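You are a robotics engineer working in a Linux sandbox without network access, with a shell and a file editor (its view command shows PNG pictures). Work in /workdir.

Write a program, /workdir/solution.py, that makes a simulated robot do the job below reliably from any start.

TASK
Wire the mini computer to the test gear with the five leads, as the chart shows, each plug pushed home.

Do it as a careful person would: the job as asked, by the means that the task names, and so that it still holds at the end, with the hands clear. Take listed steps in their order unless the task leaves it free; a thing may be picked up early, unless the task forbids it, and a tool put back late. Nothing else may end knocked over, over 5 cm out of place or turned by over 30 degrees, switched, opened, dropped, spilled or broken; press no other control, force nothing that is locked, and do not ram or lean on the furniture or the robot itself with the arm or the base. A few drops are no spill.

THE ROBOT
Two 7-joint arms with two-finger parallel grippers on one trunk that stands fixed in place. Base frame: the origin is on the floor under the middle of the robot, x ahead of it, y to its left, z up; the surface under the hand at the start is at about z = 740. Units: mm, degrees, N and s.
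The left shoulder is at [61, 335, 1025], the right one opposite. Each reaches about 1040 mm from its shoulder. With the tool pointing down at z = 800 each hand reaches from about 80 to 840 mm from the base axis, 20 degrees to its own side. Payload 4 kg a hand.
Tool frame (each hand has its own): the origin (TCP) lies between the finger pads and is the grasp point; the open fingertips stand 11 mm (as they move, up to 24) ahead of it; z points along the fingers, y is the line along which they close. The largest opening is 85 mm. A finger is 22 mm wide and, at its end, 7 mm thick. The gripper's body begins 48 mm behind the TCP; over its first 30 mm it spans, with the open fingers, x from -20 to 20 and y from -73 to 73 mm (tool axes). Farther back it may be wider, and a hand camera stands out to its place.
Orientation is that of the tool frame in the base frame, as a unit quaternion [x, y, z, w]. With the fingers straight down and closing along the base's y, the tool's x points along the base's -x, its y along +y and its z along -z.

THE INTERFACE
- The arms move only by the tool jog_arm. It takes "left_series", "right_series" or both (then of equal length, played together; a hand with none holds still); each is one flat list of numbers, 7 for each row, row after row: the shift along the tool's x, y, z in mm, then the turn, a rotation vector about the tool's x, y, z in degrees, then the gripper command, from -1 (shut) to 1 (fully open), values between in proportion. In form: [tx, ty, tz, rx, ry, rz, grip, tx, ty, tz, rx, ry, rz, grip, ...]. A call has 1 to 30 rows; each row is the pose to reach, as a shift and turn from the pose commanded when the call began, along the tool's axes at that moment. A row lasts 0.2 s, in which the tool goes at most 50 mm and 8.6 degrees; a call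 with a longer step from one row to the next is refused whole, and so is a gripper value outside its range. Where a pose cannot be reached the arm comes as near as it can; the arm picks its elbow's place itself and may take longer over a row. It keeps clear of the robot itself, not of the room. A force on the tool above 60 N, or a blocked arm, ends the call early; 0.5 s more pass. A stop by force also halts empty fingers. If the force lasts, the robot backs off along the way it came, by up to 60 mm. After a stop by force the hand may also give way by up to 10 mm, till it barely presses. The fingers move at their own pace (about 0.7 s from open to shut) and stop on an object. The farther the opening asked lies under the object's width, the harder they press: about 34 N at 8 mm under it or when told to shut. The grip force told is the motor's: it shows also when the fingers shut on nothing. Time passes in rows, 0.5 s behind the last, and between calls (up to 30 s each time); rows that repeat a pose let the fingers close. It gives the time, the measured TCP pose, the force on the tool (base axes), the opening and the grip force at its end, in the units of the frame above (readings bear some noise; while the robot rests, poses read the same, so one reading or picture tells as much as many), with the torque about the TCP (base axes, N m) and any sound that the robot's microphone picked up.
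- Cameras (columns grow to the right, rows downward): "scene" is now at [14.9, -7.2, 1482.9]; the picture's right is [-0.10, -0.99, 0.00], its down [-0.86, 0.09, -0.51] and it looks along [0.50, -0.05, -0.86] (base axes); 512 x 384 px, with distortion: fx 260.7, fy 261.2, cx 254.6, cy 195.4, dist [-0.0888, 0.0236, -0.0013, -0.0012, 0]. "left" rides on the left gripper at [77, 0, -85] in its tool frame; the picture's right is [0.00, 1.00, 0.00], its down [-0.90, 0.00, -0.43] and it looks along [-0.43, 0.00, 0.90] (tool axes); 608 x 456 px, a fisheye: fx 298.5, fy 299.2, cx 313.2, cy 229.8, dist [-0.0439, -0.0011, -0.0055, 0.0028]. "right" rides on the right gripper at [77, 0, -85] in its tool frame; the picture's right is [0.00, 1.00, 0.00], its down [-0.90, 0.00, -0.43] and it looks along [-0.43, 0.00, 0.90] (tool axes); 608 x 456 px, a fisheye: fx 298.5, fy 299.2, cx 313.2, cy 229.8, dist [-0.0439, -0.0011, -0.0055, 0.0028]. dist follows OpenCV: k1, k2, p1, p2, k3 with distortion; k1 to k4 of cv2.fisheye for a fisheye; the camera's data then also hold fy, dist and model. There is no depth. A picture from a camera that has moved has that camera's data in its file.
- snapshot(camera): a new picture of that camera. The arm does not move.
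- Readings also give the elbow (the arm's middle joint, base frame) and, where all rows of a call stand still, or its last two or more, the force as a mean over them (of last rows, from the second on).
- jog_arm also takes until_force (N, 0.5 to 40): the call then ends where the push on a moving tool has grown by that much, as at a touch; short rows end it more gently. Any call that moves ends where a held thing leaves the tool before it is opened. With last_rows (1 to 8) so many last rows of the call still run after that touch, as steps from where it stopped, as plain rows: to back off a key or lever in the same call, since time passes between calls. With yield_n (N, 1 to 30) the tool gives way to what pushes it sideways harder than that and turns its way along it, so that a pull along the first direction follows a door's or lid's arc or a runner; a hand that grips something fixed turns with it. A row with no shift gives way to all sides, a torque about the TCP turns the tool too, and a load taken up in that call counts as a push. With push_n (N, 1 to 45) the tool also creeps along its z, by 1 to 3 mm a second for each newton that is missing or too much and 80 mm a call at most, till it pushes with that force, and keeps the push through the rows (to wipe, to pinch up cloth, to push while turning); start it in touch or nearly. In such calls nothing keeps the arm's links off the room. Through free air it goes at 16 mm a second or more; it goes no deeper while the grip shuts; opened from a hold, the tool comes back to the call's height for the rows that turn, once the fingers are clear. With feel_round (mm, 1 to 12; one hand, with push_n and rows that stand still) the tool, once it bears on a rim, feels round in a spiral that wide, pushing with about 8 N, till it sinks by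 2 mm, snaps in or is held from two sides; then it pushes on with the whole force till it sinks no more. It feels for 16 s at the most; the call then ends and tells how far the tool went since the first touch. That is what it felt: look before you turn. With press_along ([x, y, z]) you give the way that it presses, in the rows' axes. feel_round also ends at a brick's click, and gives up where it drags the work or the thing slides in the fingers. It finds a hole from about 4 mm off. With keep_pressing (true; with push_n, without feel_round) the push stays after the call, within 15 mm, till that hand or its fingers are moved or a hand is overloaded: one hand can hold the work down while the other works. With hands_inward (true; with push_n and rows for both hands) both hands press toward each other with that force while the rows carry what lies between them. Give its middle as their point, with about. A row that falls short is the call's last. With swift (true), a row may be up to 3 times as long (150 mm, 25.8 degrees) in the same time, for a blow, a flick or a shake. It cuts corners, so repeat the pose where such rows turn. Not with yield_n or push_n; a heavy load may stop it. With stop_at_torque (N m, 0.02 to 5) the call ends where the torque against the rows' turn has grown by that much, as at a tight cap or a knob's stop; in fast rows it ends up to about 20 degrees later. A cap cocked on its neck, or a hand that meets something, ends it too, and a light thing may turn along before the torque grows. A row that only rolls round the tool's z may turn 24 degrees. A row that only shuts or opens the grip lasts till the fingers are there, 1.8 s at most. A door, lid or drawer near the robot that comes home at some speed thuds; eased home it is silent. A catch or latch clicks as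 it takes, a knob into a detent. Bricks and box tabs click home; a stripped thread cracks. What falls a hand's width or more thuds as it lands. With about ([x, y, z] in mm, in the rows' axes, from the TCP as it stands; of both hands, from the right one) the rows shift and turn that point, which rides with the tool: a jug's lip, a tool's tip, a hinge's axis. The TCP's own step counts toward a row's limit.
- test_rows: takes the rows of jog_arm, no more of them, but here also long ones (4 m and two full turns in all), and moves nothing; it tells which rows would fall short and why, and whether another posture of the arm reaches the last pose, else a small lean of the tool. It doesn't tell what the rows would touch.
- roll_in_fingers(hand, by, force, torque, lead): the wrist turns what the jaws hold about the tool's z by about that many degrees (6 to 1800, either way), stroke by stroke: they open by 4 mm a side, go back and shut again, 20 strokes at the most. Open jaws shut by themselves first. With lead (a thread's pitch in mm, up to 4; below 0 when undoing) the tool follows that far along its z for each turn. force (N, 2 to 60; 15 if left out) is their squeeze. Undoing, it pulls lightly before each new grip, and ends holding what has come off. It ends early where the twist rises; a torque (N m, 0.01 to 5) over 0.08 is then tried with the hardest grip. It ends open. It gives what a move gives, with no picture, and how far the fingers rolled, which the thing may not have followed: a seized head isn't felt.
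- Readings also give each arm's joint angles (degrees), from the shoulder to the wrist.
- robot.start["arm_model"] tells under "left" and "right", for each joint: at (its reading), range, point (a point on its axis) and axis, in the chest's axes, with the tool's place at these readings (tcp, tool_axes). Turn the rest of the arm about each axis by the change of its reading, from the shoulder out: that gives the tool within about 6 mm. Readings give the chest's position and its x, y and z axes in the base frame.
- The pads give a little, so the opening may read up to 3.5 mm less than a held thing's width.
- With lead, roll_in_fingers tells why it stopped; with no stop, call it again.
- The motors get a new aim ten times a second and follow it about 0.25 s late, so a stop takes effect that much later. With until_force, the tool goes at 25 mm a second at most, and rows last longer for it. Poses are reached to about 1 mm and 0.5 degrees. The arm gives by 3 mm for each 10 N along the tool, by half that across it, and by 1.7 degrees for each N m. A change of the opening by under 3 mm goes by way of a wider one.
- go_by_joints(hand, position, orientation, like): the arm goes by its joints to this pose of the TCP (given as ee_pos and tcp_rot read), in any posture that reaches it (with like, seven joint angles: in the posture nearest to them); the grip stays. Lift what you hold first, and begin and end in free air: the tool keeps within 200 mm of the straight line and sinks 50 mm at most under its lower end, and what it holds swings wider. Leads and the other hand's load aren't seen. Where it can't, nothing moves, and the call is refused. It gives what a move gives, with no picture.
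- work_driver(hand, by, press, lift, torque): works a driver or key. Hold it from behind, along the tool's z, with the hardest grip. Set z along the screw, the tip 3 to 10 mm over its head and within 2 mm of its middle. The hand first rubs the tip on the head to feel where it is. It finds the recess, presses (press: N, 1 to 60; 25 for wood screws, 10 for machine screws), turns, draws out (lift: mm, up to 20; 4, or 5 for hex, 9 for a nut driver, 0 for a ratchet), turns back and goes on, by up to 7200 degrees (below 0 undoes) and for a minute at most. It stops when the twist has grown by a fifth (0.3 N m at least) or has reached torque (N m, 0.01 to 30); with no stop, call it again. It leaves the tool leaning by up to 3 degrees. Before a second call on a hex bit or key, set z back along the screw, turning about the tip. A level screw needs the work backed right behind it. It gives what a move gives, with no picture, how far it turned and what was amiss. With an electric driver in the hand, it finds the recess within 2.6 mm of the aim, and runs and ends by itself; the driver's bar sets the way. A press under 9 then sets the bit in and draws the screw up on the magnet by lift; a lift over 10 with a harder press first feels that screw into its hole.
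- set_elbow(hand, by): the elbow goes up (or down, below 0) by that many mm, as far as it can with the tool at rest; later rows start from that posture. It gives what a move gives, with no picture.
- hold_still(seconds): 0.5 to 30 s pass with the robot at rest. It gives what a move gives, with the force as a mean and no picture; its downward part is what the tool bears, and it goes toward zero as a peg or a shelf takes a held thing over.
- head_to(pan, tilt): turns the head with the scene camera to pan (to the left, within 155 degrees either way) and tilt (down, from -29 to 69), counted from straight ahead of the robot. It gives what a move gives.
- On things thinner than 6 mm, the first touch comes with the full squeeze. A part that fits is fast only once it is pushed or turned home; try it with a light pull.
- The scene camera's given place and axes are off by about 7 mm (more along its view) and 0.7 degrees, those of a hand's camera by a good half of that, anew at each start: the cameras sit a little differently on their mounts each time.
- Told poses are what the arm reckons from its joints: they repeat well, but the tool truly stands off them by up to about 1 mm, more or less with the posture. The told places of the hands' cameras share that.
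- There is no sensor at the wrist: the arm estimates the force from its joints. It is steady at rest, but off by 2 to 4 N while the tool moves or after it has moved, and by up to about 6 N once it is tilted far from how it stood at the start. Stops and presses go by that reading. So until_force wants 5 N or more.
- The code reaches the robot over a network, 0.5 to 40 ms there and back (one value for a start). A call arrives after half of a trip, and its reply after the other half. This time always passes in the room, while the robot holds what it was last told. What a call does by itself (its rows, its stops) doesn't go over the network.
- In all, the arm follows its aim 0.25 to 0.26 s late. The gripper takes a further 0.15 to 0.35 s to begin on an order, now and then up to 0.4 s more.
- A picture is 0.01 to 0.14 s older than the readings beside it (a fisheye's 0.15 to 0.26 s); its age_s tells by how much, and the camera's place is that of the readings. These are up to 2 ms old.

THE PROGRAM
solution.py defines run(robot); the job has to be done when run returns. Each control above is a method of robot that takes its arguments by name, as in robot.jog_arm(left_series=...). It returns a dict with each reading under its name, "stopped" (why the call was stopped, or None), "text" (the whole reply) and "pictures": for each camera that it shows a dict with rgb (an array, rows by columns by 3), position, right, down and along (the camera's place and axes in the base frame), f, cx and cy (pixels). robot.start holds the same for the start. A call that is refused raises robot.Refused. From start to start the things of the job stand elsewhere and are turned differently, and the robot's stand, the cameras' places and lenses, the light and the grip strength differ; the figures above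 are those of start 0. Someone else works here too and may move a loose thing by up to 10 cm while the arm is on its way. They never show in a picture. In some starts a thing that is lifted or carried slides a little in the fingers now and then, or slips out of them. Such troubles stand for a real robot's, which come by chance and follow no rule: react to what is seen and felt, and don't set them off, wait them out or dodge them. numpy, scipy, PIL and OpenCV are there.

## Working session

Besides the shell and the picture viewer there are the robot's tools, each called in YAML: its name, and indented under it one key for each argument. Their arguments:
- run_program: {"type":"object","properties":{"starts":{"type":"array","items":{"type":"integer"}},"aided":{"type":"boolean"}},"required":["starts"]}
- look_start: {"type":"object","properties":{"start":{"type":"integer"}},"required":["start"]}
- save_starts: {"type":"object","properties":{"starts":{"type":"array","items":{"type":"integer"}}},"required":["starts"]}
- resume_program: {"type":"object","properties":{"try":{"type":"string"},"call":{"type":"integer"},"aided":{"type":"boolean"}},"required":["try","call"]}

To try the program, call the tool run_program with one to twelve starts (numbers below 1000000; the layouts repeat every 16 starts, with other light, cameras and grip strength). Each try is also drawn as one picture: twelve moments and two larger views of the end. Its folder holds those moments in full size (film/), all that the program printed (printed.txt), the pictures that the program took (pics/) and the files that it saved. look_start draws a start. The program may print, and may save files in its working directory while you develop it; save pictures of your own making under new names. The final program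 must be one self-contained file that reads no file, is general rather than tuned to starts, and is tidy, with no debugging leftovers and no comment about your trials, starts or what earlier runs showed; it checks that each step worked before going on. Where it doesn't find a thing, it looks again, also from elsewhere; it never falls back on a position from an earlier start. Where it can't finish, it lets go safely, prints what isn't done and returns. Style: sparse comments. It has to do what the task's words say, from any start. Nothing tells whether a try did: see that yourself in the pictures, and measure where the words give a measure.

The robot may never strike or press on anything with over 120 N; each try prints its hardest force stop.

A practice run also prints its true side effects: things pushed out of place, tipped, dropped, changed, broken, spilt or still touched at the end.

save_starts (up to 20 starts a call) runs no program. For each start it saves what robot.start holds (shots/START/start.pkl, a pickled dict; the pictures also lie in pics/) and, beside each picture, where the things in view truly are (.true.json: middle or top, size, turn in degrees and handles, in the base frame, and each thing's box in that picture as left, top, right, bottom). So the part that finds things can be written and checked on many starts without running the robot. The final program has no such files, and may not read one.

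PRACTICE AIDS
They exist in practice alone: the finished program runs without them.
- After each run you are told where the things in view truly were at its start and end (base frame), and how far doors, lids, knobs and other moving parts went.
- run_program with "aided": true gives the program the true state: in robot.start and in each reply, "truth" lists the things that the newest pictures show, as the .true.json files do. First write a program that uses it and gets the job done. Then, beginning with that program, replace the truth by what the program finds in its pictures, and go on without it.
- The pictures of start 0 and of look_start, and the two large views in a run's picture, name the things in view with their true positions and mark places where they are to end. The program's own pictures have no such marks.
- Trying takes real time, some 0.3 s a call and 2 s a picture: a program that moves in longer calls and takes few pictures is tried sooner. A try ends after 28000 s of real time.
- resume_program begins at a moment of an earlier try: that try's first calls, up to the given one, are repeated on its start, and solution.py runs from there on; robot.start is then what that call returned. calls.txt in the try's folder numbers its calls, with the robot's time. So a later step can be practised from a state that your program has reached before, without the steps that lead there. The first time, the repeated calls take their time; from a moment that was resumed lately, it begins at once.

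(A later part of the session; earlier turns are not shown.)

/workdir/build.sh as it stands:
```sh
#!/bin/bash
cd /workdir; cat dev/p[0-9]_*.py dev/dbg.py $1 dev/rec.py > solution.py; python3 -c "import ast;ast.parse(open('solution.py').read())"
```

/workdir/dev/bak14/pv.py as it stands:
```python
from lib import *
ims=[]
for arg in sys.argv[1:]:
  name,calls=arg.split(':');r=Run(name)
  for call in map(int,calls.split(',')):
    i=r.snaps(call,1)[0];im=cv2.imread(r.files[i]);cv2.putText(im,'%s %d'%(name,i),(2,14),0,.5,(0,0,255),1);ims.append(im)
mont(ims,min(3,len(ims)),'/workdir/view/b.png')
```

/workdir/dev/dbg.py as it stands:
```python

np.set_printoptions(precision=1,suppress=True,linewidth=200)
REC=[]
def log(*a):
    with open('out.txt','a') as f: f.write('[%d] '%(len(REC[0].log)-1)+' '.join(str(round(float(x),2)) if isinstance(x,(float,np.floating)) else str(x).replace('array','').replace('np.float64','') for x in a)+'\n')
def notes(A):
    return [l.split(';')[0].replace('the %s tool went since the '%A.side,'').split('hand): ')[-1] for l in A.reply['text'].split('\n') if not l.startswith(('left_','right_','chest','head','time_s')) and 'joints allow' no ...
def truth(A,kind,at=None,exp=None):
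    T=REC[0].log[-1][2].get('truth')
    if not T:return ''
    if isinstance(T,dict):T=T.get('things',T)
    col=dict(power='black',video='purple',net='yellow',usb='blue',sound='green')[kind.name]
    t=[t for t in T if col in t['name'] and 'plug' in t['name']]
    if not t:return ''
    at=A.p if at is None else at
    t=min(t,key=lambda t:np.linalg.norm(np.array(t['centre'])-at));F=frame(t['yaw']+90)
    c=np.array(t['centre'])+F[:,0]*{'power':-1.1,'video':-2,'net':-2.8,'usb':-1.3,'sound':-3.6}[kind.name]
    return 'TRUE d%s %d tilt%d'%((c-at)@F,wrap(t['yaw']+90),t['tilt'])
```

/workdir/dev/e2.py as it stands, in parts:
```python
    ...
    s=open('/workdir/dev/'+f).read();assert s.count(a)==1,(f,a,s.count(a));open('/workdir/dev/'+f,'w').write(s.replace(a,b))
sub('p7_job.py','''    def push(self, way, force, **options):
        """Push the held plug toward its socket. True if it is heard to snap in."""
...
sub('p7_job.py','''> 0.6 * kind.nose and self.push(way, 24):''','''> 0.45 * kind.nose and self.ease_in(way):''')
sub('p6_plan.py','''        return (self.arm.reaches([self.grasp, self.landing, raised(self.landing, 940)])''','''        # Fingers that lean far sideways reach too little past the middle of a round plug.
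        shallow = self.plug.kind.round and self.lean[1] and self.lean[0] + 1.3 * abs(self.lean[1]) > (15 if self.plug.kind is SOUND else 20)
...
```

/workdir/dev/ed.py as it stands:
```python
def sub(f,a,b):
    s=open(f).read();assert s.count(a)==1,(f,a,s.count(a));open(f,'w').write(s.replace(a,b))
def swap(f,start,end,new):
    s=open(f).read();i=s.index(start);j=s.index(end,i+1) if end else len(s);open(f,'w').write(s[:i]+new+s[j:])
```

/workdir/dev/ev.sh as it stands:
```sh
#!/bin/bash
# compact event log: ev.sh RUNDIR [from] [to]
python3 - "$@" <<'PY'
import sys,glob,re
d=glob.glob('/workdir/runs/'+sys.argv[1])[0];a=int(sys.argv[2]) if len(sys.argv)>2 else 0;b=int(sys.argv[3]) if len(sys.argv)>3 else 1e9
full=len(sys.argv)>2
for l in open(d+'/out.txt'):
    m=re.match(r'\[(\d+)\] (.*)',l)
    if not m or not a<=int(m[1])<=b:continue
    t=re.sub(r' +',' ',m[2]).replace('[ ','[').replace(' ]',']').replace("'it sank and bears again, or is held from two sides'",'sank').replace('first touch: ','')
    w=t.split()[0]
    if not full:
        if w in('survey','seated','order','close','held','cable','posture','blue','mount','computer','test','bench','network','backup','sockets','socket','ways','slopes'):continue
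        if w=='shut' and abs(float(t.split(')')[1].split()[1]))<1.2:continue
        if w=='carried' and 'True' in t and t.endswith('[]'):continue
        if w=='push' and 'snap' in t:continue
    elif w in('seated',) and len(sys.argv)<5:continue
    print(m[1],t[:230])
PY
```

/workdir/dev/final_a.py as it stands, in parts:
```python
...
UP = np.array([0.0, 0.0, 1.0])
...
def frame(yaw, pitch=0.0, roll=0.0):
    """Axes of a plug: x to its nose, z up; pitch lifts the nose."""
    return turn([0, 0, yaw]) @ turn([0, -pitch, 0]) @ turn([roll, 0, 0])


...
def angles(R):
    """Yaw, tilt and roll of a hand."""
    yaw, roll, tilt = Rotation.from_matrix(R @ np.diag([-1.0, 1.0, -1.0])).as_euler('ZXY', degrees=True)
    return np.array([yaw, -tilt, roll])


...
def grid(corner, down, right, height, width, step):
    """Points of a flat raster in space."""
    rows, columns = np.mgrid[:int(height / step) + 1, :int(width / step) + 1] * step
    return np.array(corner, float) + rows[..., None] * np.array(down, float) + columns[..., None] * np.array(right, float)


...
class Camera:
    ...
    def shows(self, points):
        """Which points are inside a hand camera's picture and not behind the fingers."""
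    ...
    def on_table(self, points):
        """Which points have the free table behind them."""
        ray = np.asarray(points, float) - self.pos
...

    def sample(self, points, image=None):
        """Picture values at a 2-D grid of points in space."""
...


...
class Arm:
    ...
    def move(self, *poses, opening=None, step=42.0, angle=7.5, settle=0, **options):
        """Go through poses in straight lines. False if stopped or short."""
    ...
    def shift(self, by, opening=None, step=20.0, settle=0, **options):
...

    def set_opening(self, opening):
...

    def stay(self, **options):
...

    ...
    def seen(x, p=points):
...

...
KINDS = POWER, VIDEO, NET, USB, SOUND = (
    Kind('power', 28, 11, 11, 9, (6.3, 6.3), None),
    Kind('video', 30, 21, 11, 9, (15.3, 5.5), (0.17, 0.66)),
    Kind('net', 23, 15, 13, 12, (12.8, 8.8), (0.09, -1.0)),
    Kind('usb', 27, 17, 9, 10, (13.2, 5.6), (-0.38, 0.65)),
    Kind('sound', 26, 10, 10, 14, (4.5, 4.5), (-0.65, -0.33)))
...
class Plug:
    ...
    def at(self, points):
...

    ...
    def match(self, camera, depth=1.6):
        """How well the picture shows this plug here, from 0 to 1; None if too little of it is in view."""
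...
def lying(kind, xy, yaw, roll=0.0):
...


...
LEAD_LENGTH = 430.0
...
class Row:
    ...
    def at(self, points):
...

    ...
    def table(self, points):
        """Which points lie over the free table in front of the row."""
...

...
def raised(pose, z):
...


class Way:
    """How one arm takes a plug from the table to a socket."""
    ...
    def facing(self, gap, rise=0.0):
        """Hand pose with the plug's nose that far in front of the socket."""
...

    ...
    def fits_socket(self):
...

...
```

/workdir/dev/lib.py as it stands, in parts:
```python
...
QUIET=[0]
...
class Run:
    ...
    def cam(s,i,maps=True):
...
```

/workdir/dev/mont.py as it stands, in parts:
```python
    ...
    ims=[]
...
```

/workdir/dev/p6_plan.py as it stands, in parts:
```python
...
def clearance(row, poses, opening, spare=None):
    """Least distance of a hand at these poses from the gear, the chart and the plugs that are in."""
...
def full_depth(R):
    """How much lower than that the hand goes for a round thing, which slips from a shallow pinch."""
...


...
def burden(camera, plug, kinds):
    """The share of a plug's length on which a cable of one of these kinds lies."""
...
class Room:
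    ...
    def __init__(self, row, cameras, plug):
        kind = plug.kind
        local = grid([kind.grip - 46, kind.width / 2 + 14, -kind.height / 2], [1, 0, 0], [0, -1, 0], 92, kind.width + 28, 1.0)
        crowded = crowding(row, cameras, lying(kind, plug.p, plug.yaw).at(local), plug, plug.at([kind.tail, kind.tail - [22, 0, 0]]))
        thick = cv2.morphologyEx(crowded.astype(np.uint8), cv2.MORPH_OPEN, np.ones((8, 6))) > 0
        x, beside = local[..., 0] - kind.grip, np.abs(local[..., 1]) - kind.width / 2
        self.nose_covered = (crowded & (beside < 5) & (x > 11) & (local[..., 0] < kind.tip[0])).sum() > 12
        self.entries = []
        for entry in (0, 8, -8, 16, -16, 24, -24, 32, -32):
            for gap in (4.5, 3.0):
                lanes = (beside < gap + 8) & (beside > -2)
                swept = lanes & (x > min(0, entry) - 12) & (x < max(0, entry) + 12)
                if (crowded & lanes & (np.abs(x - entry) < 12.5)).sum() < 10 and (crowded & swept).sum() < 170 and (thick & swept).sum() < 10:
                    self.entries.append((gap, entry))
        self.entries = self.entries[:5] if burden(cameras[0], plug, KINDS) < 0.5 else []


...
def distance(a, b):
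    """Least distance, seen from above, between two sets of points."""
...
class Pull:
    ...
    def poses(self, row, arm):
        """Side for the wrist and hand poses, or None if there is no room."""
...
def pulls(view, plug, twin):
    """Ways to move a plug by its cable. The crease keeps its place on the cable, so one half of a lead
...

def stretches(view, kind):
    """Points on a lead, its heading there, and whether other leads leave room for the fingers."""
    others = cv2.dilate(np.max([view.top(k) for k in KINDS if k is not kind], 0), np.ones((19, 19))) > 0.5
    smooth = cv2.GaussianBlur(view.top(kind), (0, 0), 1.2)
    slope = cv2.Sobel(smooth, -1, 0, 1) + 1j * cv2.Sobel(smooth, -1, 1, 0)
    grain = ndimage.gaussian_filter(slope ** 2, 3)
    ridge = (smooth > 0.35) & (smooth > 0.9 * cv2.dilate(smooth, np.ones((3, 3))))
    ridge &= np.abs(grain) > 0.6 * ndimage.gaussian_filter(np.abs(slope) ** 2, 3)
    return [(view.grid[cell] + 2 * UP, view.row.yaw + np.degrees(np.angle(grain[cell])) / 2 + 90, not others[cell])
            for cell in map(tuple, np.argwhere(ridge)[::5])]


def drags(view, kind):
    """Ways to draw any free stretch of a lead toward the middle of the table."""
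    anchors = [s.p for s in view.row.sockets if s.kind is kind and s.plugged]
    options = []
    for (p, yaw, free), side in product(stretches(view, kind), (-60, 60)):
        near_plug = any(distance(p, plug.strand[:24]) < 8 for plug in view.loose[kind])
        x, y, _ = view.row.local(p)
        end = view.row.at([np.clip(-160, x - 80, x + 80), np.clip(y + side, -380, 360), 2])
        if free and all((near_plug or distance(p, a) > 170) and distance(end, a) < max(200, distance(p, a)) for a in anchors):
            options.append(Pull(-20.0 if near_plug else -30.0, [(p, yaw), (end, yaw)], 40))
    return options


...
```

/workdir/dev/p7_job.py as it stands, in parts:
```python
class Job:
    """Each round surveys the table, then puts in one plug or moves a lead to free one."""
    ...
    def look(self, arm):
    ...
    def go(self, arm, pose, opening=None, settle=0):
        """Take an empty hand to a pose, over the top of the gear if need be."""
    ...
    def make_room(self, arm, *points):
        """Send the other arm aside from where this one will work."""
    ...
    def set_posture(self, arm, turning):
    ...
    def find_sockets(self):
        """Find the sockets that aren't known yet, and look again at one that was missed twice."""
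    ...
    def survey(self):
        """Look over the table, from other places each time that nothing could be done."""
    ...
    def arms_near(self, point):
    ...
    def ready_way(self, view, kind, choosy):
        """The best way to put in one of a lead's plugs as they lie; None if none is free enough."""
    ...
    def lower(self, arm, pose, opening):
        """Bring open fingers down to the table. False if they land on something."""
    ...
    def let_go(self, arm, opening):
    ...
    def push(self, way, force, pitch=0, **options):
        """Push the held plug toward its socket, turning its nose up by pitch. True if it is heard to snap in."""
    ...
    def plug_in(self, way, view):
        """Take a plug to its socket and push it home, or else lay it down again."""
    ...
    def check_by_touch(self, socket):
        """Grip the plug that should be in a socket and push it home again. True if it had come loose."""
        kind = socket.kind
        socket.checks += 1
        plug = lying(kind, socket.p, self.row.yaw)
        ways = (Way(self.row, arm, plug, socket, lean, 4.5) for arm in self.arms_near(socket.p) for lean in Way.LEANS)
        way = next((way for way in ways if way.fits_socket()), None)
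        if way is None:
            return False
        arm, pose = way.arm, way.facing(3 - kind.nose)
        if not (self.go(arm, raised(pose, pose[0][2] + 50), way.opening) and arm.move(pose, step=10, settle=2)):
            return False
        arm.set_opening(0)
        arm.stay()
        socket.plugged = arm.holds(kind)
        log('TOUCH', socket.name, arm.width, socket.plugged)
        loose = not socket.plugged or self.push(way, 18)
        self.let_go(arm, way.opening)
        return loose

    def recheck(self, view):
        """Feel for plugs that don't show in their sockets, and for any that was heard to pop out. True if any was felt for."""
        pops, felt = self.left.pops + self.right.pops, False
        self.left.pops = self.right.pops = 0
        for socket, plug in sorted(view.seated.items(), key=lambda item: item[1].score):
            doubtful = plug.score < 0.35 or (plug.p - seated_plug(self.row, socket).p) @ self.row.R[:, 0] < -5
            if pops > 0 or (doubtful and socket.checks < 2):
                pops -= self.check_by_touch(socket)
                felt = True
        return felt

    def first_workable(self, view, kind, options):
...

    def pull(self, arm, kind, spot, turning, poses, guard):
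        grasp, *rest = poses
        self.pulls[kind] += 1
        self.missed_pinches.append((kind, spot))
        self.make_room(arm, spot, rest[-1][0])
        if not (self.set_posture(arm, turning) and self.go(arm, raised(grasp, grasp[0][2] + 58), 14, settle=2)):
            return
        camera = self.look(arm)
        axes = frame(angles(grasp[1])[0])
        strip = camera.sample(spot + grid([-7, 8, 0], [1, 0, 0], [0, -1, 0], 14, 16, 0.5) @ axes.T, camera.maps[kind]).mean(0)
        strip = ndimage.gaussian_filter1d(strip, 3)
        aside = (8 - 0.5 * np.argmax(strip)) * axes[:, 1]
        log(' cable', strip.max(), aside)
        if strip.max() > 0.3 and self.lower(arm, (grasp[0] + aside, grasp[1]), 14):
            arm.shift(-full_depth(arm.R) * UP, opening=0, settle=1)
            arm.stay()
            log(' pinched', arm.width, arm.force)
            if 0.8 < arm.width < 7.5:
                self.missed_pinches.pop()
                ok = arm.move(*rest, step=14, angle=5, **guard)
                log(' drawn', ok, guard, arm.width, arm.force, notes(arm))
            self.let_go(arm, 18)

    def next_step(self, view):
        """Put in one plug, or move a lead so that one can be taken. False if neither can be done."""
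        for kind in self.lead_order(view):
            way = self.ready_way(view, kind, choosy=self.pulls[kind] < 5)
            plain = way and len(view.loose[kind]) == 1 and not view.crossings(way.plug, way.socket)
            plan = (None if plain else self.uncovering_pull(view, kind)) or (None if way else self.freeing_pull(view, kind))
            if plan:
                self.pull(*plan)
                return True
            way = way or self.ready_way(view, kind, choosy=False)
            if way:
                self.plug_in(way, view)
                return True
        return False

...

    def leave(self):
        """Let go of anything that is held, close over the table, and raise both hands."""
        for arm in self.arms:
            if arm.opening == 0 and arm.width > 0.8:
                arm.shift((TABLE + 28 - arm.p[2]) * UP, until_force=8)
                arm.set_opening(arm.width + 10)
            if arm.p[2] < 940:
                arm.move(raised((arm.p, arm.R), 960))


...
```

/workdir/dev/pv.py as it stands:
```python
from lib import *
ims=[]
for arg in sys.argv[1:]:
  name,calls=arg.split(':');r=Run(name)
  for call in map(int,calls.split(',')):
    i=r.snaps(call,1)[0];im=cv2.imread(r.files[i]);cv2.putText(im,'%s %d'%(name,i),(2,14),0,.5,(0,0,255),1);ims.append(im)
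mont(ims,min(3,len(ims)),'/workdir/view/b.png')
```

View /workdir/view/b.png

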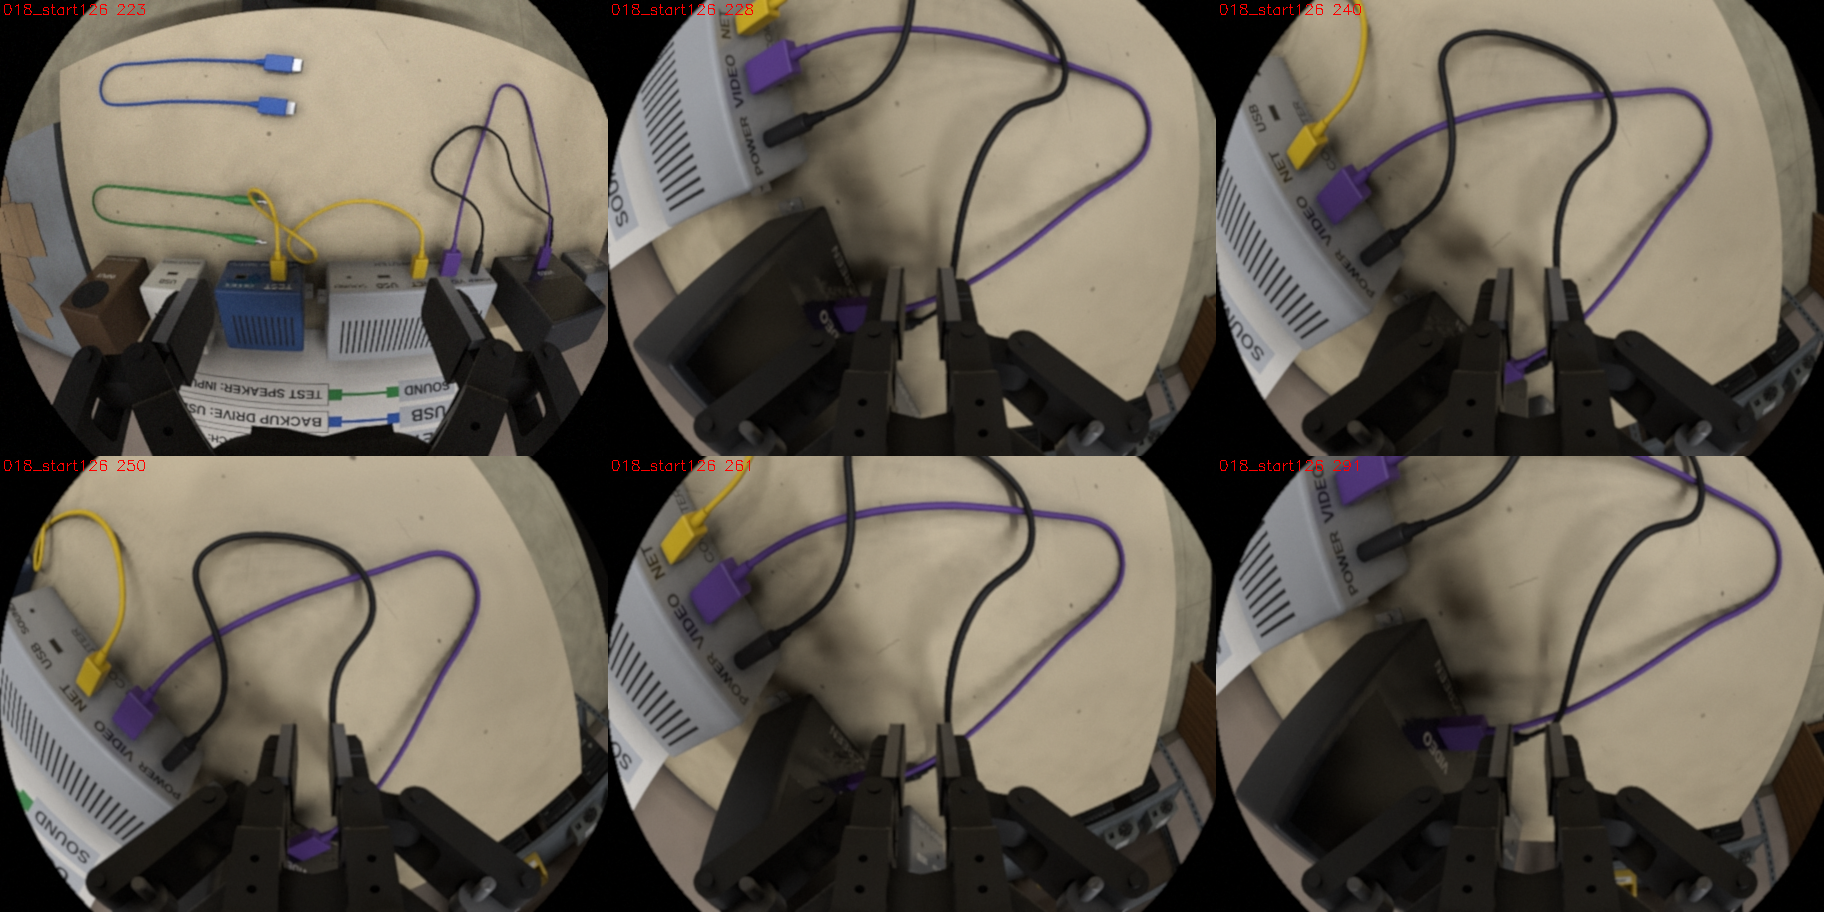

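```bash
cd /workdir; grep " seated" runs/018_start126/out.txt | grep -o -E "^\[[0-9]+\]|video\([^)]*\)" | tr '\n' ' ' | sed 's/\[/\n[/g' | awk 'NF>2{printf "%s %s %s %s; ",$1,$5,$6,$7}' | cut -c1-900; cat > dev/x5.py <<'E'
def work(self):
    self.find_sockets()
    view=self.survey()
    way=self.ready_way(view,VIDEO,False);socket=way.socket
    self.plug_in(way,view);kind=VIDEO
    plug = lying(kind, socket.p, self.row.yaw)
    way = next(w for w in (Way(self.row, arm, plug, socket, lean, 4.5) for arm in self.arms_near(socket.p) for lean in Way.LEANS[1:]) if w.fits_socket())
    arm,pose=way.arm,way.facing(3-kind.nose)
    def show(tag):
        self.look(arm);T=arm.robot.log[-1][2]['truth'];T=T.get('things',T) if isinstance(T,dict) else T
        t=min([t for t in T if 'purple video plug' in t['name']],key=lambda t:np.linalg.norm(np.array(t['centre'])-socket.p))
        log('X',tag,t['centre'],t['yaw'],t['tilt'],arm.force,arm.pops)
    self.go(arm, raised(pose, pose[0][2] + 50), way.opening);show('first')
    for by in ([-1,0,0],[-2,0,0],[0,0,-2],[0,2,0],[-3,0,0],[0,0,-4],[-4,0,0],[-5,0,0],[-7,0,0]):
        arm.move(pose, step=10, settle=2);arm.set_opening(0);arm.stay();show('grip')
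        arm.shift(by,settle=3);show('moved %s'%by)
        arm.set_opening(way.opening);arm.stay();show('free')
Job.work=work
E
./build.sh dev/x5.py
```

```text
[116]   ; [142] video(4.8 0.5 0.81); [170] video(5.3 0.5 0.82); [182] video(5.3 0.9 0.81); [209] video(3.9 -0.3 0.80); [225] video(4.2 -0.7 0.83); [237] video(4.9 0.3 0.79); [248] video(4.3 -0.4 0.80); [258] video(4.3 -0.1 0.80); [269] video(4.2 0.4 0.80); [288] video(5.3 -1.2 0.78); [300] video(5.3 0.4 0.80); [329] video(4.9 -1.2 0.82); [355] video(5.0 -2.0 0.81); [381] video(5.7 -0.8 0.78); [407] video(4.4 0.5 0.83); [415] video(2.7 -0.6 0.73); [451] video(1.5 -0.1 0.73); [477] video(1.9 -1.0 0.76); [503] video(3.3 -0.8 0.73); [515] video(4.1 0.1 0.74); [525] video(3.4 -0.9 0.73); [537] video(3.7 -0.1 0.71); [553] video(3.3 -0.8 0.75); [564] video(2.4 -1.2 0.76); [575] video(4.0 -1.2 0.73); [593] video(3.5 -0.8 0.71); [601] video(4.1 0.9 0.81); [621] video(3.4 2.7 0.77); [641] video(3.6 1.8 0.79); [660] video(3.9 0.8 0.80); [668] video(4.8 -1.8 0.79); [679] video(4.4 -0.0 0.78); [691] 
```

run_program:
  starts: [9]
  aided: true

```text
start 9: the program ran to its end; ended at 162 s after 137 calls; force stops 0; side effects: none; picture: runs/019_start9/film.png
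truly, at the start (base frame, mm): black power lead middle [381.0, 260.0, 742.0]; black power plug middle [322.0, 374.0, 745.0], turned 18.0 degrees; black power plug middle [363.0, 387.0, 745.0], turned 18.0 degrees; purple video lead middle [278.0, 97.0, 742.0]; purple video plug middle [251.0, 223.0, 745.0], turned 2.0 degrees; purple video plug middle [295.0, 224.0, 745.0], turned 2.0 degrees; yellow network lead middle [382.0, -30.0, 742.0]; yellow network plug middle [422.0, 94.0, 746.0], turned -28.0 degrees; yellow network plug middle [461.0, 73.0, 746.0], turned -28.0 degrees; blue data lead middle [226.0, -176.0, 742.0]; blue data plug middle [259.0, -52.0, 744.0], turned -25.0 degrees; blue data plug middle [299.0, -71.0, 744.0], turned -25.0 degrees; green sound lead middle [310.0, -304.0, 742.0]; green sound plug middle [328.0, -174.0, 745.0], turned -18.0 degrees; green sound plug middle [370.0, -188.0, 745.0], turned -18.0 degrees; wiring chart middle [690.0, -54.0, 873.0], turned -91.0 degrees
truly, at the end (base frame, mm): black power lead middle [381.0, 260.0, 742.0]; black power plug middle [322.0, 374.0, 745.0], turned 18.0 degrees; black power plug middle [363.0, 387.0, 745.0], turned 18.0 degrees; purple video lead middle [297.0, 65.0, 749.0]; purple video plug middle [251.0, 221.0, 745.0], turned -4.0 degrees; purple video plug middle [465.0, 68.0, 777.0], turned -89.0 degrees; yellow network lead middle [382.0, -30.0, 742.0]; yellow network plug middle [422.0, 94.0, 746.0], turned -28.0 degrees; yellow network plug middle [461.0, 73.0, 746.0], turned -28.0 degrees; blue data lead middle [226.0, -176.0, 742.0]; blue data plug middle [259.0, -52.0, 744.0], turned -25.0 degrees; blue data plug middle [299.0, -71.0, 744.0], turned -25.0 degrees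; green sound lead middle [310.0, -304.0, 742.0]; green sound plug middle [328.0, -174.0, 745.0], turned -18.0 degrees; green sound plug middle [370.0, -188.0, 745.0], turned -18.0 degrees; wiring chart middle [690.0, -54.0, 873.0], turned -91.0 degrees
truly, parts that move: brown mailer left inner wall turns from 90 (shut) to 0 (open) degrees: 0 at the start, 0 to 0 on the way, 0 at the end
Not done, no plug in: computer POWER, computer NET, computer USB, computer SOUND, bench supply MINI, test screen VIDEO, network switch TEST, backup drive USB, test speaker INPUT
```

```bash
cd /workdir; grep " X " runs/019_start9/out.txt | sed -E 's/ +/ /g'
```

```text
[55] X first [468.0, 68.0, 778.0] -90.0 89 [ 1. 0.1 -0.5] 0
[59] X grip [468.0, 68.0, 778.0] -90.0 89 [-0.2 0.1 0.7] 0
[61] X moved [-1, 0, 0] [468.0, 68.0, 778.0] -90.0 89 [ 3. -0.3 0.3] 0
[64] X free [468.0, 68.0, 778.0] -90.0 90 [-0.1 -0.1 -0.1] 0
[68] X grip [468.0, 68.0, 778.0] -90.0 91 [ 0.6 0. -0.5] 0
[70] X moved [-2, 0, 0] [468.0, 68.0, 778.0] -90.0 91 [ 3.2 -0.2 -0.3] 0
[73] X free [468.0, 68.0, 778.0] -90.0 90 [-0.3 -0.8 -1.2] 0
[77] X grip [468.0, 68.0, 778.0] -90.0 91 [-2.1 1.4 0.4] 0
[79] X moved [0, 0, -2] [468.0, 68.0, 778.0] -90.0 91 [-5. 1.7 4.4] 0
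[82] X free [468.0, 68.0, 778.0] -90.0 91 [-0.6 -1. 0.7] 0
[86] X grip [468.0, 68.0, 778.0] -89.0 91 [-0.1 0.5 1. ] 0
[88] X moved [0, 2, 0] [468.0, 68.0, 778.0] -90.0 91 [-0.1 -2.8 0.3] 0
[91] X free [468.0, 68.0, 778.0] -90.0 91 [ 1. -0.1 -1. ] 0
[95] X grip [468.0, 68.0, 778.0] -90.0 91 [ 0.1 -0.1 -0.8] 0
[97] X moved [-3, 0, 0] [468.0, 68.0, 778.0] -90.0 91 [ 5.2 -0.9 -0.2] 0
[100] X free [468.0, 68.0, 778.0] -90.0 91 [ 0.4 0.3 -0.9] 0
[104] X grip [468.0, 68.0, 778.0] -90.0 91 [ 0.2 -0.1 -1.2] 0
[106] X moved [0, 0, -4] [468.0, 68.0, 777.0] -90.0 92 [-2.1 1.1 6.9] 0
[109] X free [468.0, 68.0, 777.0] -90.0 92 [ 0.9 -0.4 -1.4] 0
[113] X grip [468.0, 68.0, 777.0] -90.0 92 [0. 1.3 0. ] 0
[115] X moved [-4, 0, 0] [468.0, 68.0, 777.0] -90.0 92 [ 7.7 -0.9 -0.6] 0
[118] X free [468.0, 68.0, 777.0] -90.0 92 [ 0.6 0.7 -0.4] 0
[122] X grip [468.0, 68.0, 777.0] -90.0 92 [ 1.4 0.3 -1.4] 0
[124] X moved [-5, 0, 0] [467.0, 68.0, 777.0] -90.0 92 [ 8.8 -0.9 -1.2] 0
[127] X free [467.0, 68.0, 777.0] -90.0 92 [ 0.6 1.1 -0.3] 0
[131] X grip [467.0, 68.0, 777.0] -89.0 93 [-0.1 2.6 -1.2] 0
[133] X moved [-7, 0, 0] [465.0, 68.0, 777.0] -89.0 93 [ 9. -0.8 -0.3] 0
[136] X free [465.0, 68.0, 777.0] -89.0 93 [1.3 0.6 0.2] 0
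```

```bash
cd /workdir/dev; python3 - <<'E'
from ed import sub,swap
swap('p7_job.py','    def pull(self, arm, kind, spot','    def next_step','''    def over_cable(self, arm, kind, spot, grasp):
        """The pinch, moved sideways onto the cable; one that rides on another lies elsewhere than it seemed. None if it isn't there."""
        axes = frame(angles(grasp[1])[0])
        for _ in range(3):
            if not self.go(arm, raised(grasp, grasp[0][2] + 58), 14, settle=2):
                break
            aside = cable_offset(self.look(arm), kind, spot, axes)
            log(' cable', aside)
            if aside is None:
                break
            spot, grasp = spot + aside * axes[:, 1], (grasp[0] + aside * axes[:, 1], grasp[1])
            if clearance(self.row, [grasp], 14) < 1.5:
                break
            if abs(aside) < 5:
                return grasp
        return None

    def pull(self, arm, kind, spot, turning, poses, guard):
        self.pulls[kind] += 1
        self.missed_pinches.append((kind, spot))
        self.make_room(arm, spot, poses[-1][0])
        grasp = self.set_posture(arm, turning) and self.over_cable(arm, kind, spot, poses[0])
        if grasp and self.lower(arm, grasp, 14):
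            arm.shift(-full_depth(arm.R) * UP, opening=0, settle=1)
            arm.stay()
            log(' pinched', arm.width, arm.force)
            if 0.8 < arm.width < 7.5:
                self.missed_pinches.pop()
                ok = arm.move(*poses[1:], step=14, angle=5, **guard)
                log(' drawn', ok, guard, arm.width, arm.force, notes(arm))
            self.let_go(arm, 18)

''')
sub('p6_plan.py','''def stretches(view, kind):''','''def cable_offset(camera, kind, spot, axes):
    """How far to the left of a spot a cable runs, about along the x of these axes; None if none does."""
    points = spot + grid([-7, -26, 0], [1, 0, 0], [0, 1, 0], 14, 52, 0.5) @ axes.T
    across, shown = np.linspace(-26, 26, points.shape[1]), camera.shows(points) & camera.table(points)
    strip = (camera.sample(points, camera.maps[kind]) * shown).sum(0) / np.maximum(shown.sum(0), 10)
    strip = ndimage.gaussian_filter1d(strip, 3) * (1 - np.abs(across) / 60)
    return across[np.argmax(strip)] if strip.max() > 0.27 else None


def stretches(view, kind):''')
sub('p6_plan.py','''        if free and all((near_plug or distance(p, a) > 170) and distance(end, a) < max(200, distance(p, a)) for a in anchors):''',
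'''        if free and all(170 * (not near_plug) < distance(p, a) < LEAD_LENGTH - 60 and distance(end, a) < max(200, distance(p, a)) for a in anchors):''')
sub('p6_plan.py','''        self.entries = self.entries[:5] if burden(cameras[0], plug, KINDS) < 0.5 else []
''','''        # A stretch of its own lead that hangs along over the plug shows only ahead of the nose.
        ahead = plug.at(grid(kind.tip + [3, 7, 0], [1, 0, 0], [0, -1, 0], 12, 14, 1.0))
        own = (cameras[0].sample(ahead, cameras[0].maps[kind]) > 0.55) & cameras[0].shows(ahead) & cameras[0].on_table(ahead)
        hung_over = any(s.plugged for s in row.sockets if s.kind is kind) and np.mean(own.sum(1) > 1) > 0.7
        self.entries = [] if hung_over or burden(cameras[0], plug, KINDS) > 0.5 else self.entries[:5]
''')
sub('p7_job.py','''        kind = socket.kind
        socket.checks += 1
''','''        kind = socket.kind
''')
sub('p7_job.py','''and arm.move(pose, step=10, settle=2)):
            return False
        arm.set_opening(0)''','''and self.lower(arm, pose, way.opening)):
            return False
        arm.set_opening(0)''')
sub('p7_job.py','''            if pops > 0 or (doubtful and socket.checks < 2):
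                pops -= self.check_by_touch(socket)
                felt = True
        return felt
''','''            if pops > 0 or (doubtful and socket.checks < 2 and self.stuck % 3 == 0):
                pops -= self.check_by_touch(socket)
                socket.checks += 1
                felt = True
        return felt

    def press_all_home(self):
        """A tug on its cable can draw a plug partly out without a sound, so each one gets a last push."""
        for socket in sorted((s for s in self.row.sockets if s.plugged), key=lambda s: s.p[1]):
            self.check_by_touch(socket)
''')
swap('p7_job.py','    def work(self):','    def leave','''    def work(self):
        pressed = False
        for _ in range(self.ROUNDS):
            self.find_sockets()
            view = self.survey()
            if self.recheck(view):
                continue
            done = sum(s.plugged for s in self.row.sockets)
            finished = done == len(self.row.sockets) or self.stuck > 5
            if finished and pressed:
                return
            pressed = finished
            if finished:
                self.press_all_home()
            elif not self.next_step(view):
                log('STUCK')
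                self.stuck += 1
                self.mishaps, self.missed_pinches, self.swings = [], [], dict.fromkeys(KINDS, 0)
            elif sum(s.plugged for s in self.row.sockets) > done:
                self.stuck = 0

''')
E
cd ..; ./build.sh; sed -n 1,60p dev/lib.py
```

```text
import sys,glob,pickle,json,os,time
sys.path.insert(0,'/workdir/dev')
for _f in sorted(glob.glob('/workdir/dev/p[0-9]_*.py')): exec(compile(open(_f).read(),_f,'exec'))
from mont import mont
np.set_printoptions(precision=2,suppress=True,linewidth=200)
def loadpic(png):
    p=json.load(open(png[:-4]+'.json'));p['rgb']=cv2.imread(png)[...,::-1].copy();return p
P0,R0=MOUNT
GAUGE=np.zeros(6)
def handcam(png,x):
    c=Camera(loadpic(png));side='left' if 'left' in png else 'right'
    R=c.R@R0.T;p=c.pos-R@np.array([76.8,0,-83.2 if side=='left' else -85.4])
    c.hand=p,R;c.pos=p+R@(P0+x[:3]+GAUGE[:3]);c.R=R@turn(GAUGE[3:])@R0@turn(x[3:6]);c.side=side;c.file=png;c.opening=85;return c
def survey(s):
    X=pickle.load(open('/workdir/dev/fingers.pkl','rb'))[1]
    d=glob.glob(f'/workdir/runs/00[57]_start{s}')[0]
    return {h:[handcam(f,X[s,h]) for f in sorted(glob.glob(f'{d}/pics/*_{h}.png'))] for h in ('left','right')}
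def truth(s): return json.load(open(f'/workdir/shots/{s%16}/pics/000_scene.true.json'))['things']
SURV=[0,1,2,3,4,5,6,8,10,11,13,15]
def grid0(o,ex,ey,w,h,res):
    a,b=np.meshgrid(np.arange(w)*res,np.arange(h)*res)
    return np.array(o,float)+a[...,None]*np.array(ex,float)+b[...,None]*np.array(ey,float)
BYCOL=dict(zip(('black','purple','yellow','blue','green'),KINDS))
def true_plugs(things):
    out=[]
    for t in things:
        if 'plug' in t['name']:
            k=BYCOL[t['name'].split()[0]];F=frame(t['yaw']+90)
            out.append(Plug(k,np.array(t['centre'],float)+F[:,0]*{'power':-1.1,'video':-2,'net':-2.8,'usb':-1.3,'sound':-3.6}[k.name],F))
    return out
def rowxy(V):
    p=V['left'][1].hand[0];s=int(V['left'][1].file.split('start')[1].split('/')[0]);cx=[t for t in truth(s) if 'chart' in t['name']][0]['centre'][0];return 482+50*round((cx-690)/50),-20+50*round((p[1]-330+20)/50)
def prep(c,x0,y0):
    c.table=lambda P:(P[...,0]<x0-2)&(P[...,0]>x0-268)&(P[...,1]>y0-452)&(P[...,1]<y0+432)
    c.maps=colour_maps(c,grid0([x0-20,y0+420,740],[0,-1,0],[-1,0,0],170,50,5));return c
def crop(c,plug,size=200,mm=32,kind=None,draw=True):
    u=c.project(plug.p);k=size/(2*mm*c.f[0]/np.linalg.norm(c.pos-plug.p))
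    M=np.array([[-k,0,size/2+k*u[0]],[0,-k,size/2+k*u[1]]])
    a=cv2.warpAffine(c.rgb[...,::-1].copy(),M,(size,size),flags=cv2.INTER_CUBIC)
    b=cv2.warpAffine((c.maps[plug.kind]*255).astype(np.uint8),M,(size,size));b=np.dstack([b]*3)
    if draw:
        for q in plug.outline(c)[1]@M[:,:2].T+M[:,2]:
            for im in (a,b):cv2.circle(im,tuple(int(v) for v in np.round(q)),1,(0,0,255),-1)
    cv2.putText(a,'%.2f'%plug.score,(2,14),0,.5,(255,255,255),1)
    return np.hstack([a,b])
QUIET=[0]
def log(*a):
    if not QUIET[0]:print(*[np.round(x,2) if isinstance(x,(float,np.floating)) else x for x in a])
class Run:
    def __init__(s,name):
        s.dir=glob.glob(f'/workdir/runs/{name}*')[0] if not os.path.isdir(name) else name
        s.log=pickle.load(open(s.dir+'/log.pkl','rb'))
        s.out=open(s.dir+'/out.txt').read()
        files=sorted(glob.glob(s.dir+'/pics/*.png'));files=[f for f in files if not os.path.basename(f).startswith('000')]
        files.sort(key=lambda f:int(os.path.basename(f).split('_')[0]))
        calls=[i for i,l in enumerate(s.log) if l[0]=='snapshot']
        s.files=dict(zip(calls,files));s.mount={};s.cache={}
        import re
        m=[l for l in s.out.split('\n') if re.match(r'\[\d+\] computer \d',l)][-1]
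        o=[float(v) for v in m.split('[')[-1].strip(']').split()]
```

```bash
cd /workdir/dev; sed -n 60,100p lib.py | cut -c1-170
```

```text
        o=[float(v) for v in m.split('[')[-1].strip(']').split()]
        s.row=Row(o[0],o[1])
        m=[l for l in s.out.split('\n') if '] sockets ' in l]
        if m:
            for so,p in zip(s.row.sockets,eval(m[0].split('sockets ')[1])): so.p=None if p is None else np.r_[p,778.]
        for side in ('left','right'):
            cs=[i for i in calls if s.log[i][1]['camera']==side][:2]
            s.mount[side]=MOUNT
            s.mount[side]=fit_mount([s.cam(i,False) for i in cs]) or MOUNT
    def cam(s,i,maps=True):
        side=s.log[i][1]['camera'];p=dict(s.log[i][2]['pictures'][side]);p['rgb']=cv2.imread(s.files[i])[...,::-1].copy()
        c=Camera(p);c.side=side;c.call=i
        if side=='scene':return c
        st=s.log[0][2];R0=Rotation.from_quat(st[side+'_tcp_rot']).as_matrix()
        told=R0.T@(np.array(st['pictures'][side]['position'])-st[side+'_ee_pos'])
        R=c.R@MOUNT[1].T;pp=c.pos-R@np.array([76.8,0,told[2]]);c.hand=pp,R
        j=i
        while side+'_width' not in s.log[j][2]:j-=1
        c.opening=float(np.clip(s.log[j][2][side+'_width'],0,85))
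        c.pos,c.R=pp+R@s.mount[side][0],R@s.mount[side][1]
        if maps:
            c.table=s.row.table;c.maps=colour_maps(c,s.row.top_grid(7.0)[8:-4,4:-4])
        return c
    def snaps(s,upto,n=4): return [i for i in s.files if i<=upto][-n:]
    def truth(s,i):
        T=s.log[i][2].get('truth');return true_plugs(T.get('things',T) if isinstance(T,dict) else T) if T else []
def topview(r,call,n=4,step=1.5):
    cams=[r.cam(i) for i in r.snaps(call,n)];g=r.row.top_grid(step)+2*UP
    far=np.array([np.linalg.norm(g-c.pos,axis=-1)+1000*~c.shows(g) for c in cams])
    ims=np.array([c.sample(g) for c in cams]);k=far.argmin(0)
    im=np.take_along_axis(ims,k[None,...,None],0)[0][...,::-1].copy()
    cv2.putText(im,str(call),(2,14),0,.5,(0,0,255),1)
    return im
class FakeArm(Arm):
    def __init__(s,side):
        s.side=side;s.sign=1 if side=='left' else -1;s.shoulder=np.array([61.0,335*s.sign,1025]);s.turning=1
def fakejob(row):
    j=Job.__new__(Job);j.arms=j.left,j.right=FakeArm('left'),FakeArm('right');j.row=row;j.mishaps=[];j.stuck=0;j.swings=dict.fromkeys(KINDS,0);j.missed_pinches=[];j.pulls
    j.pull=lambda arm,kind,p,turning,poses,guard:setattr(j,'plan',(arm,kind,p,poses,turning));j.plug_in=lambda w,v:setattr(j,'way',w);return j
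def topx(row,P):
    L=row.local(P);return np.round(np.stack([(450-L[...,1])/1.5,-L[...,0]/1.5],-1)).astype(np.int32)
```

```bash
cd /workdir/dev; cat > t44.py <<'E'
from lib import *
import re
from multiprocessing import Pool
QUIET[0]=1
def one(d):
    r=Run(d);out=[];K={k.name:k for k in KINDS};seen=set()
    for l in r.out.split('\n'):
        m=re.match(r'\[(\d+)\] PULL (\w+) .*?\[\s*(-?\d+)\.\s+(-?\d+)\.\s*\]',l)
        if m: kind=K[m[2]];spot=np.array([float(m[3]),float(m[4]),742])
        m=re.match(r'\[(\d+)\]\s+cable (\S+) \[(.*)\]',l)
        if m:
            c=r.cam(int(m[1]));axes=frame(angles(c.hand[1])[0]);old=np.array([float(v) for v in m[3].split()])@axes[:,1]
            out.append(('c',d[-12:],m[1],kind.name,float(m[2]),round(old,1),cable_offset(c,kind,spot,axes),round(angles(c.hand[1])[1])))
        m=re.match(r'\[(\d+)\] PLUG (.*)',l)
        if m: kind=[s.kind for s in r.row.sockets if m[2].startswith(s.name)][0]
        if 'snap' in l and 'push' in l: seen.add(kind)
        m=re.match(r'\[(\d+)\]\s+close \[(.*?)\] (\S+) (\S+)',l)
        if m and kind in seen:
            c=r.cam(int(m[1]));plug=Plug(kind,[float(v) for v in m[2].split()],frame(float(m[3]),float(m[4])))
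            ahead = plug.at(grid(kind.tip + [3, 7, 0], [1, 0, 0], [0, -1, 0], 12, 14, 1.0))
            own = (c.sample(ahead, c.maps[kind]) > 0.55) & c.shows(ahead) & c.on_table(ahead)
            out.append(('h',d[-12:],m[1],kind.name,round(np.mean(own.sum(1)>1),2),round(c.shows(ahead).mean(),2)))
    return out
res=sum(Pool(4).map(one,sorted(glob.glob('/workdir/runs/01[78]_*'))),[])
C=[x for x in res if x[0]=='c'];H=[x for x in res if x[0]=='h'];print(len(C),len(H),np.percentile([x[5] for x in H],[5,25,50]))
for x in C:
    if x[4]<=0.3 or x[6] is None or abs(x[6]-x[5])>1.5:print(*x[1:],end='; ')
print();print([x[1:] for x in H if x[4]>0.2])
E
python3 t44.py
```

```text
181 146 [1. 1. 1.]
017_start100 413 net 0.19 8.0 11.5 0; 017_start100 423 net 0.21 8.0 26.0 12; 017_start100 452 sound 0.01 8.0 12.0 -12; 018_start126 228 power 0.0 8.0 15.0 0; 018_start126 240 power 0.0 8.0 16.5 0; 018_start126 250 power 0.0 8.0 14.0 0; 018_start126 261 power 0.0 8.0 20.0 12; 018_start126 291 power 0.0 3.5 19.5 12; 018_start126 507 power 0.0 8.0 None 0; 018_start126 517 power 0.0 8.0 None 0; 018_start126 528 power 0.0 8.0 None 12; 018_start126 556 power 0.0 8.0 None 12; 018_start126 567 power 0.0 8.0 None 12; 018_start126 577 power 0.37 -8.0 None 12; 018_start126 671 power 0.0 8.0 14.5 0; 018_start126 682 power 0.0 8.0 18.5 0; 018_start126 693 power 0.0 8.0 13.5 0; 018_start126 704 power 0.0 8.0 20.0 12; 018_start126 724 power 0.0 8.0 None 0; 018_start126 736 power 0.0 8.0 None 12; 018_start126 748 power 0.0 7.9 None 0; 018_start126 758 power 0.0 8.0 None 12; 018_start126 768 power 0.0 8.0 None 0; 
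[('017_start109', '132', 'video', np.float64(0.46), np.float64(1.0)), ('017_start111', '155', 'usb', np.float64(0.23), np.float64(1.0)), ('018_start116', '476', 'net', np.float64(0.23), np.float64(1.0)), ('018_start118', '212', 'power', np.float64(1.0), np.float64(0.3)), ('018_start126', '174', 'power', np.float64(1.0), np.float64(1.0)), ('018_start126', '186', 'power', np.float64(1.0), np.float64(1.0)), ('018_start127', '206', 'usb', np.float64(0.38), np.float64(1.0))]
```

```bash
cd /workdir/dev; ./ev.sh 018_start118 | grep -v -E "drawn True|pinched [1-7]" | cut -c1-84;  grep -h -B3 -A1 -E "FAILED|TOUCH|STUCK|gone|refused|left the tool" ../runs/018_start11[36]/out.txt | grep -v -E "sockets|survey|order|seated"| sed -E 's/ +/ /g' | cut -c1-130; python3 pv.py 018_start118:212 018_start126:186
```

```text
36 PLUG network switch TEST right [484. 52. 746.] 119
61 PLUG computer NET left [459. -28. 747.] 106
77  push 14 0 [7.7 -0.6 2.7] [-2. -1.5 -1.] ['[5.2, -0.7, 2.5]', sank]
78  push 22 0 [8.7 -0.6 3.3] [-21.2 5.1 5.7] []
79  push 16 6 [8.5 -0.8 -0.2] [-16.4 2.2 3.2] []
91 PULL power left 32.69 45 [454. 107.] [324. 24.] [(([450., 218.]), 62), (([407., 2
110 PLUG computer VIDEO left [369. 326. 745.] 92
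135 PLUG test screen VIDEO left [328. 288. 746.] 78
160 PLUG computer POWER left [472. 188. 745.] 60
189 PLUG bench supply MINI left [377. 25. 745.] -121
196  gone 
204 PLUG bench supply MINI left [377. 24. 745.] -121
219  shut (10, 0) 0 -8.1 [-2.5 0. 21.9]
230 PLUG bench supply MINI left [388. 32. 745.] -122
234  gone 
242 PULL power left 28.36 37.0 [315. 13.] [335. 9.] [(([324., -83.]), -97)]
261 PULL video left SWING 41.6 35 [310. 146.] [385. 59.] []
280 PLUG bench supply MINI left [394. 203. 745.] 76
295 PLUG bench supply MINI left [396. 210. 745.] 74
307 PULL video left SWING 40.5 35 [330. 143.] [382. 81.] []
326 PULL power left 29.8 34.0 [370. 132.] [348. 138.] [(([363., 220.]), 80)]
348 PULL sound right -20.0 40 [470. -354.] [390. -294.] []
356  pinched 0.5 [0. -0.5 -0.4]
368 PULL sound right -20.0 40 [472. -331.] [392. -271.] []
389 PULL sound right 26.03 37.0 [482. -304.] [440. -281.] [(([468., -193.]), 73)]
397  pinched 0.5 [-0.4 -0.2 -0.8]
409 PULL sound right 20.8 46.0 [463. -328.] [433. -309.] [(([475., -195.]), 70)]
429 PULL sound right 31.6 28.0 [467. -260.] [429. -244.] [(([446., -184.]), 75)]
449 PLUG test speaker INPUT right [450. -185. 745.] 70
476 PLUG computer SOUND right [410. -234. 745.] 54
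502 PULL net right SWING 33.91 35 [400. -28.] [463. -74.] []
521 PULL usb right 34.6 22.0 [363. -110.] [334. -110.] [(([330., -67.]), 95)]
541 PULL usb right 33.4 25.0 [334. -119.] [362. -119.] [(([366., -67.]), 85)]
560 PULL usb right 33.4 25.0 [360. -120.] [333. -120.] [(([327., -68.]), 96)]
579 PULL usb right 32.02 19.0 [331. -101.] [381. -102.] [(([387., -70.]), 80)]
598 PULL usb right 34.0 22.0 [378. -111.] [332. -110.] [(([327., -67.]), 96)]
617 PLUG computer USB right [326. -67. 745.] 96
642 PULL sound right SWING 4.0 35 [360. -190.] [490. -241.] []
652  pinched 0.0 [0.2 -1.2 2.8]
663 PULL sound right SWING -0.53 35 [376. -169.] [489. -214.] []
685 PULL usb right 26.12 34.0 [370. -66.] [307. -91.] [(([316., -173.]), -84)]
704 PULL usb right 24.38 34.0 [329. -102.] [294. -109.] [(([299., -191.]), -86)]
723 PLUG backup drive USB right [362. -138. 744.] -9
748 PLUG bench supply MINI left [363. 213. 745.] 79
[47] held [ 0.3 0.3 -0. ] 0.99 0.0 w 9.8 
[48] carried True {} [-0.6 -0.8 0.8] []
[49] held [ 0. -0.1 -0. ] 0.65 0.0 w 9.8 
[49] FAILED
--
[73] held [ 0.3 0.2 -0. ] 0.97 0.0 w 10.1 
[74] carried True {} [ 0.5 -1.5 1.8] []
[75] held [ 0.1 -0.1 -0.1] 0.76 0.0 w 10.1 
[75] FAILED
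[83] socket test speaker INPUT 0.69 [0. 0.8 0.8] 29.6
--
[91] ways []
[91] PULL sound right -2.45 43.0 [ 459. -237.] [ 476. -234.] [(([ 466., -123.]), 95)]
[93] refused right 10 [ -59.4 43.7 -116.1 96.7 -132.6 -96.5 -53.1] it found no way there; nothing moved
[98] cable 0.67 [1.9 0.4 0. ]
--
[334] held [ 1.8 -0.1 -0.1] 0.92 0.0 w 21.1 
[335] carried True {} [-0.6 -0.8 0.8] []
[336] held [-2.4 0. -0.3] 0.78 0.0 w 21.1 
[338] push 14 0 [11.3 10.6 4.5] [ 0.3 -1.7 1. ] ['first touch: [8.6, 10.5, 4.9]', 'the held thing left the tool']
[339] FAILED
```

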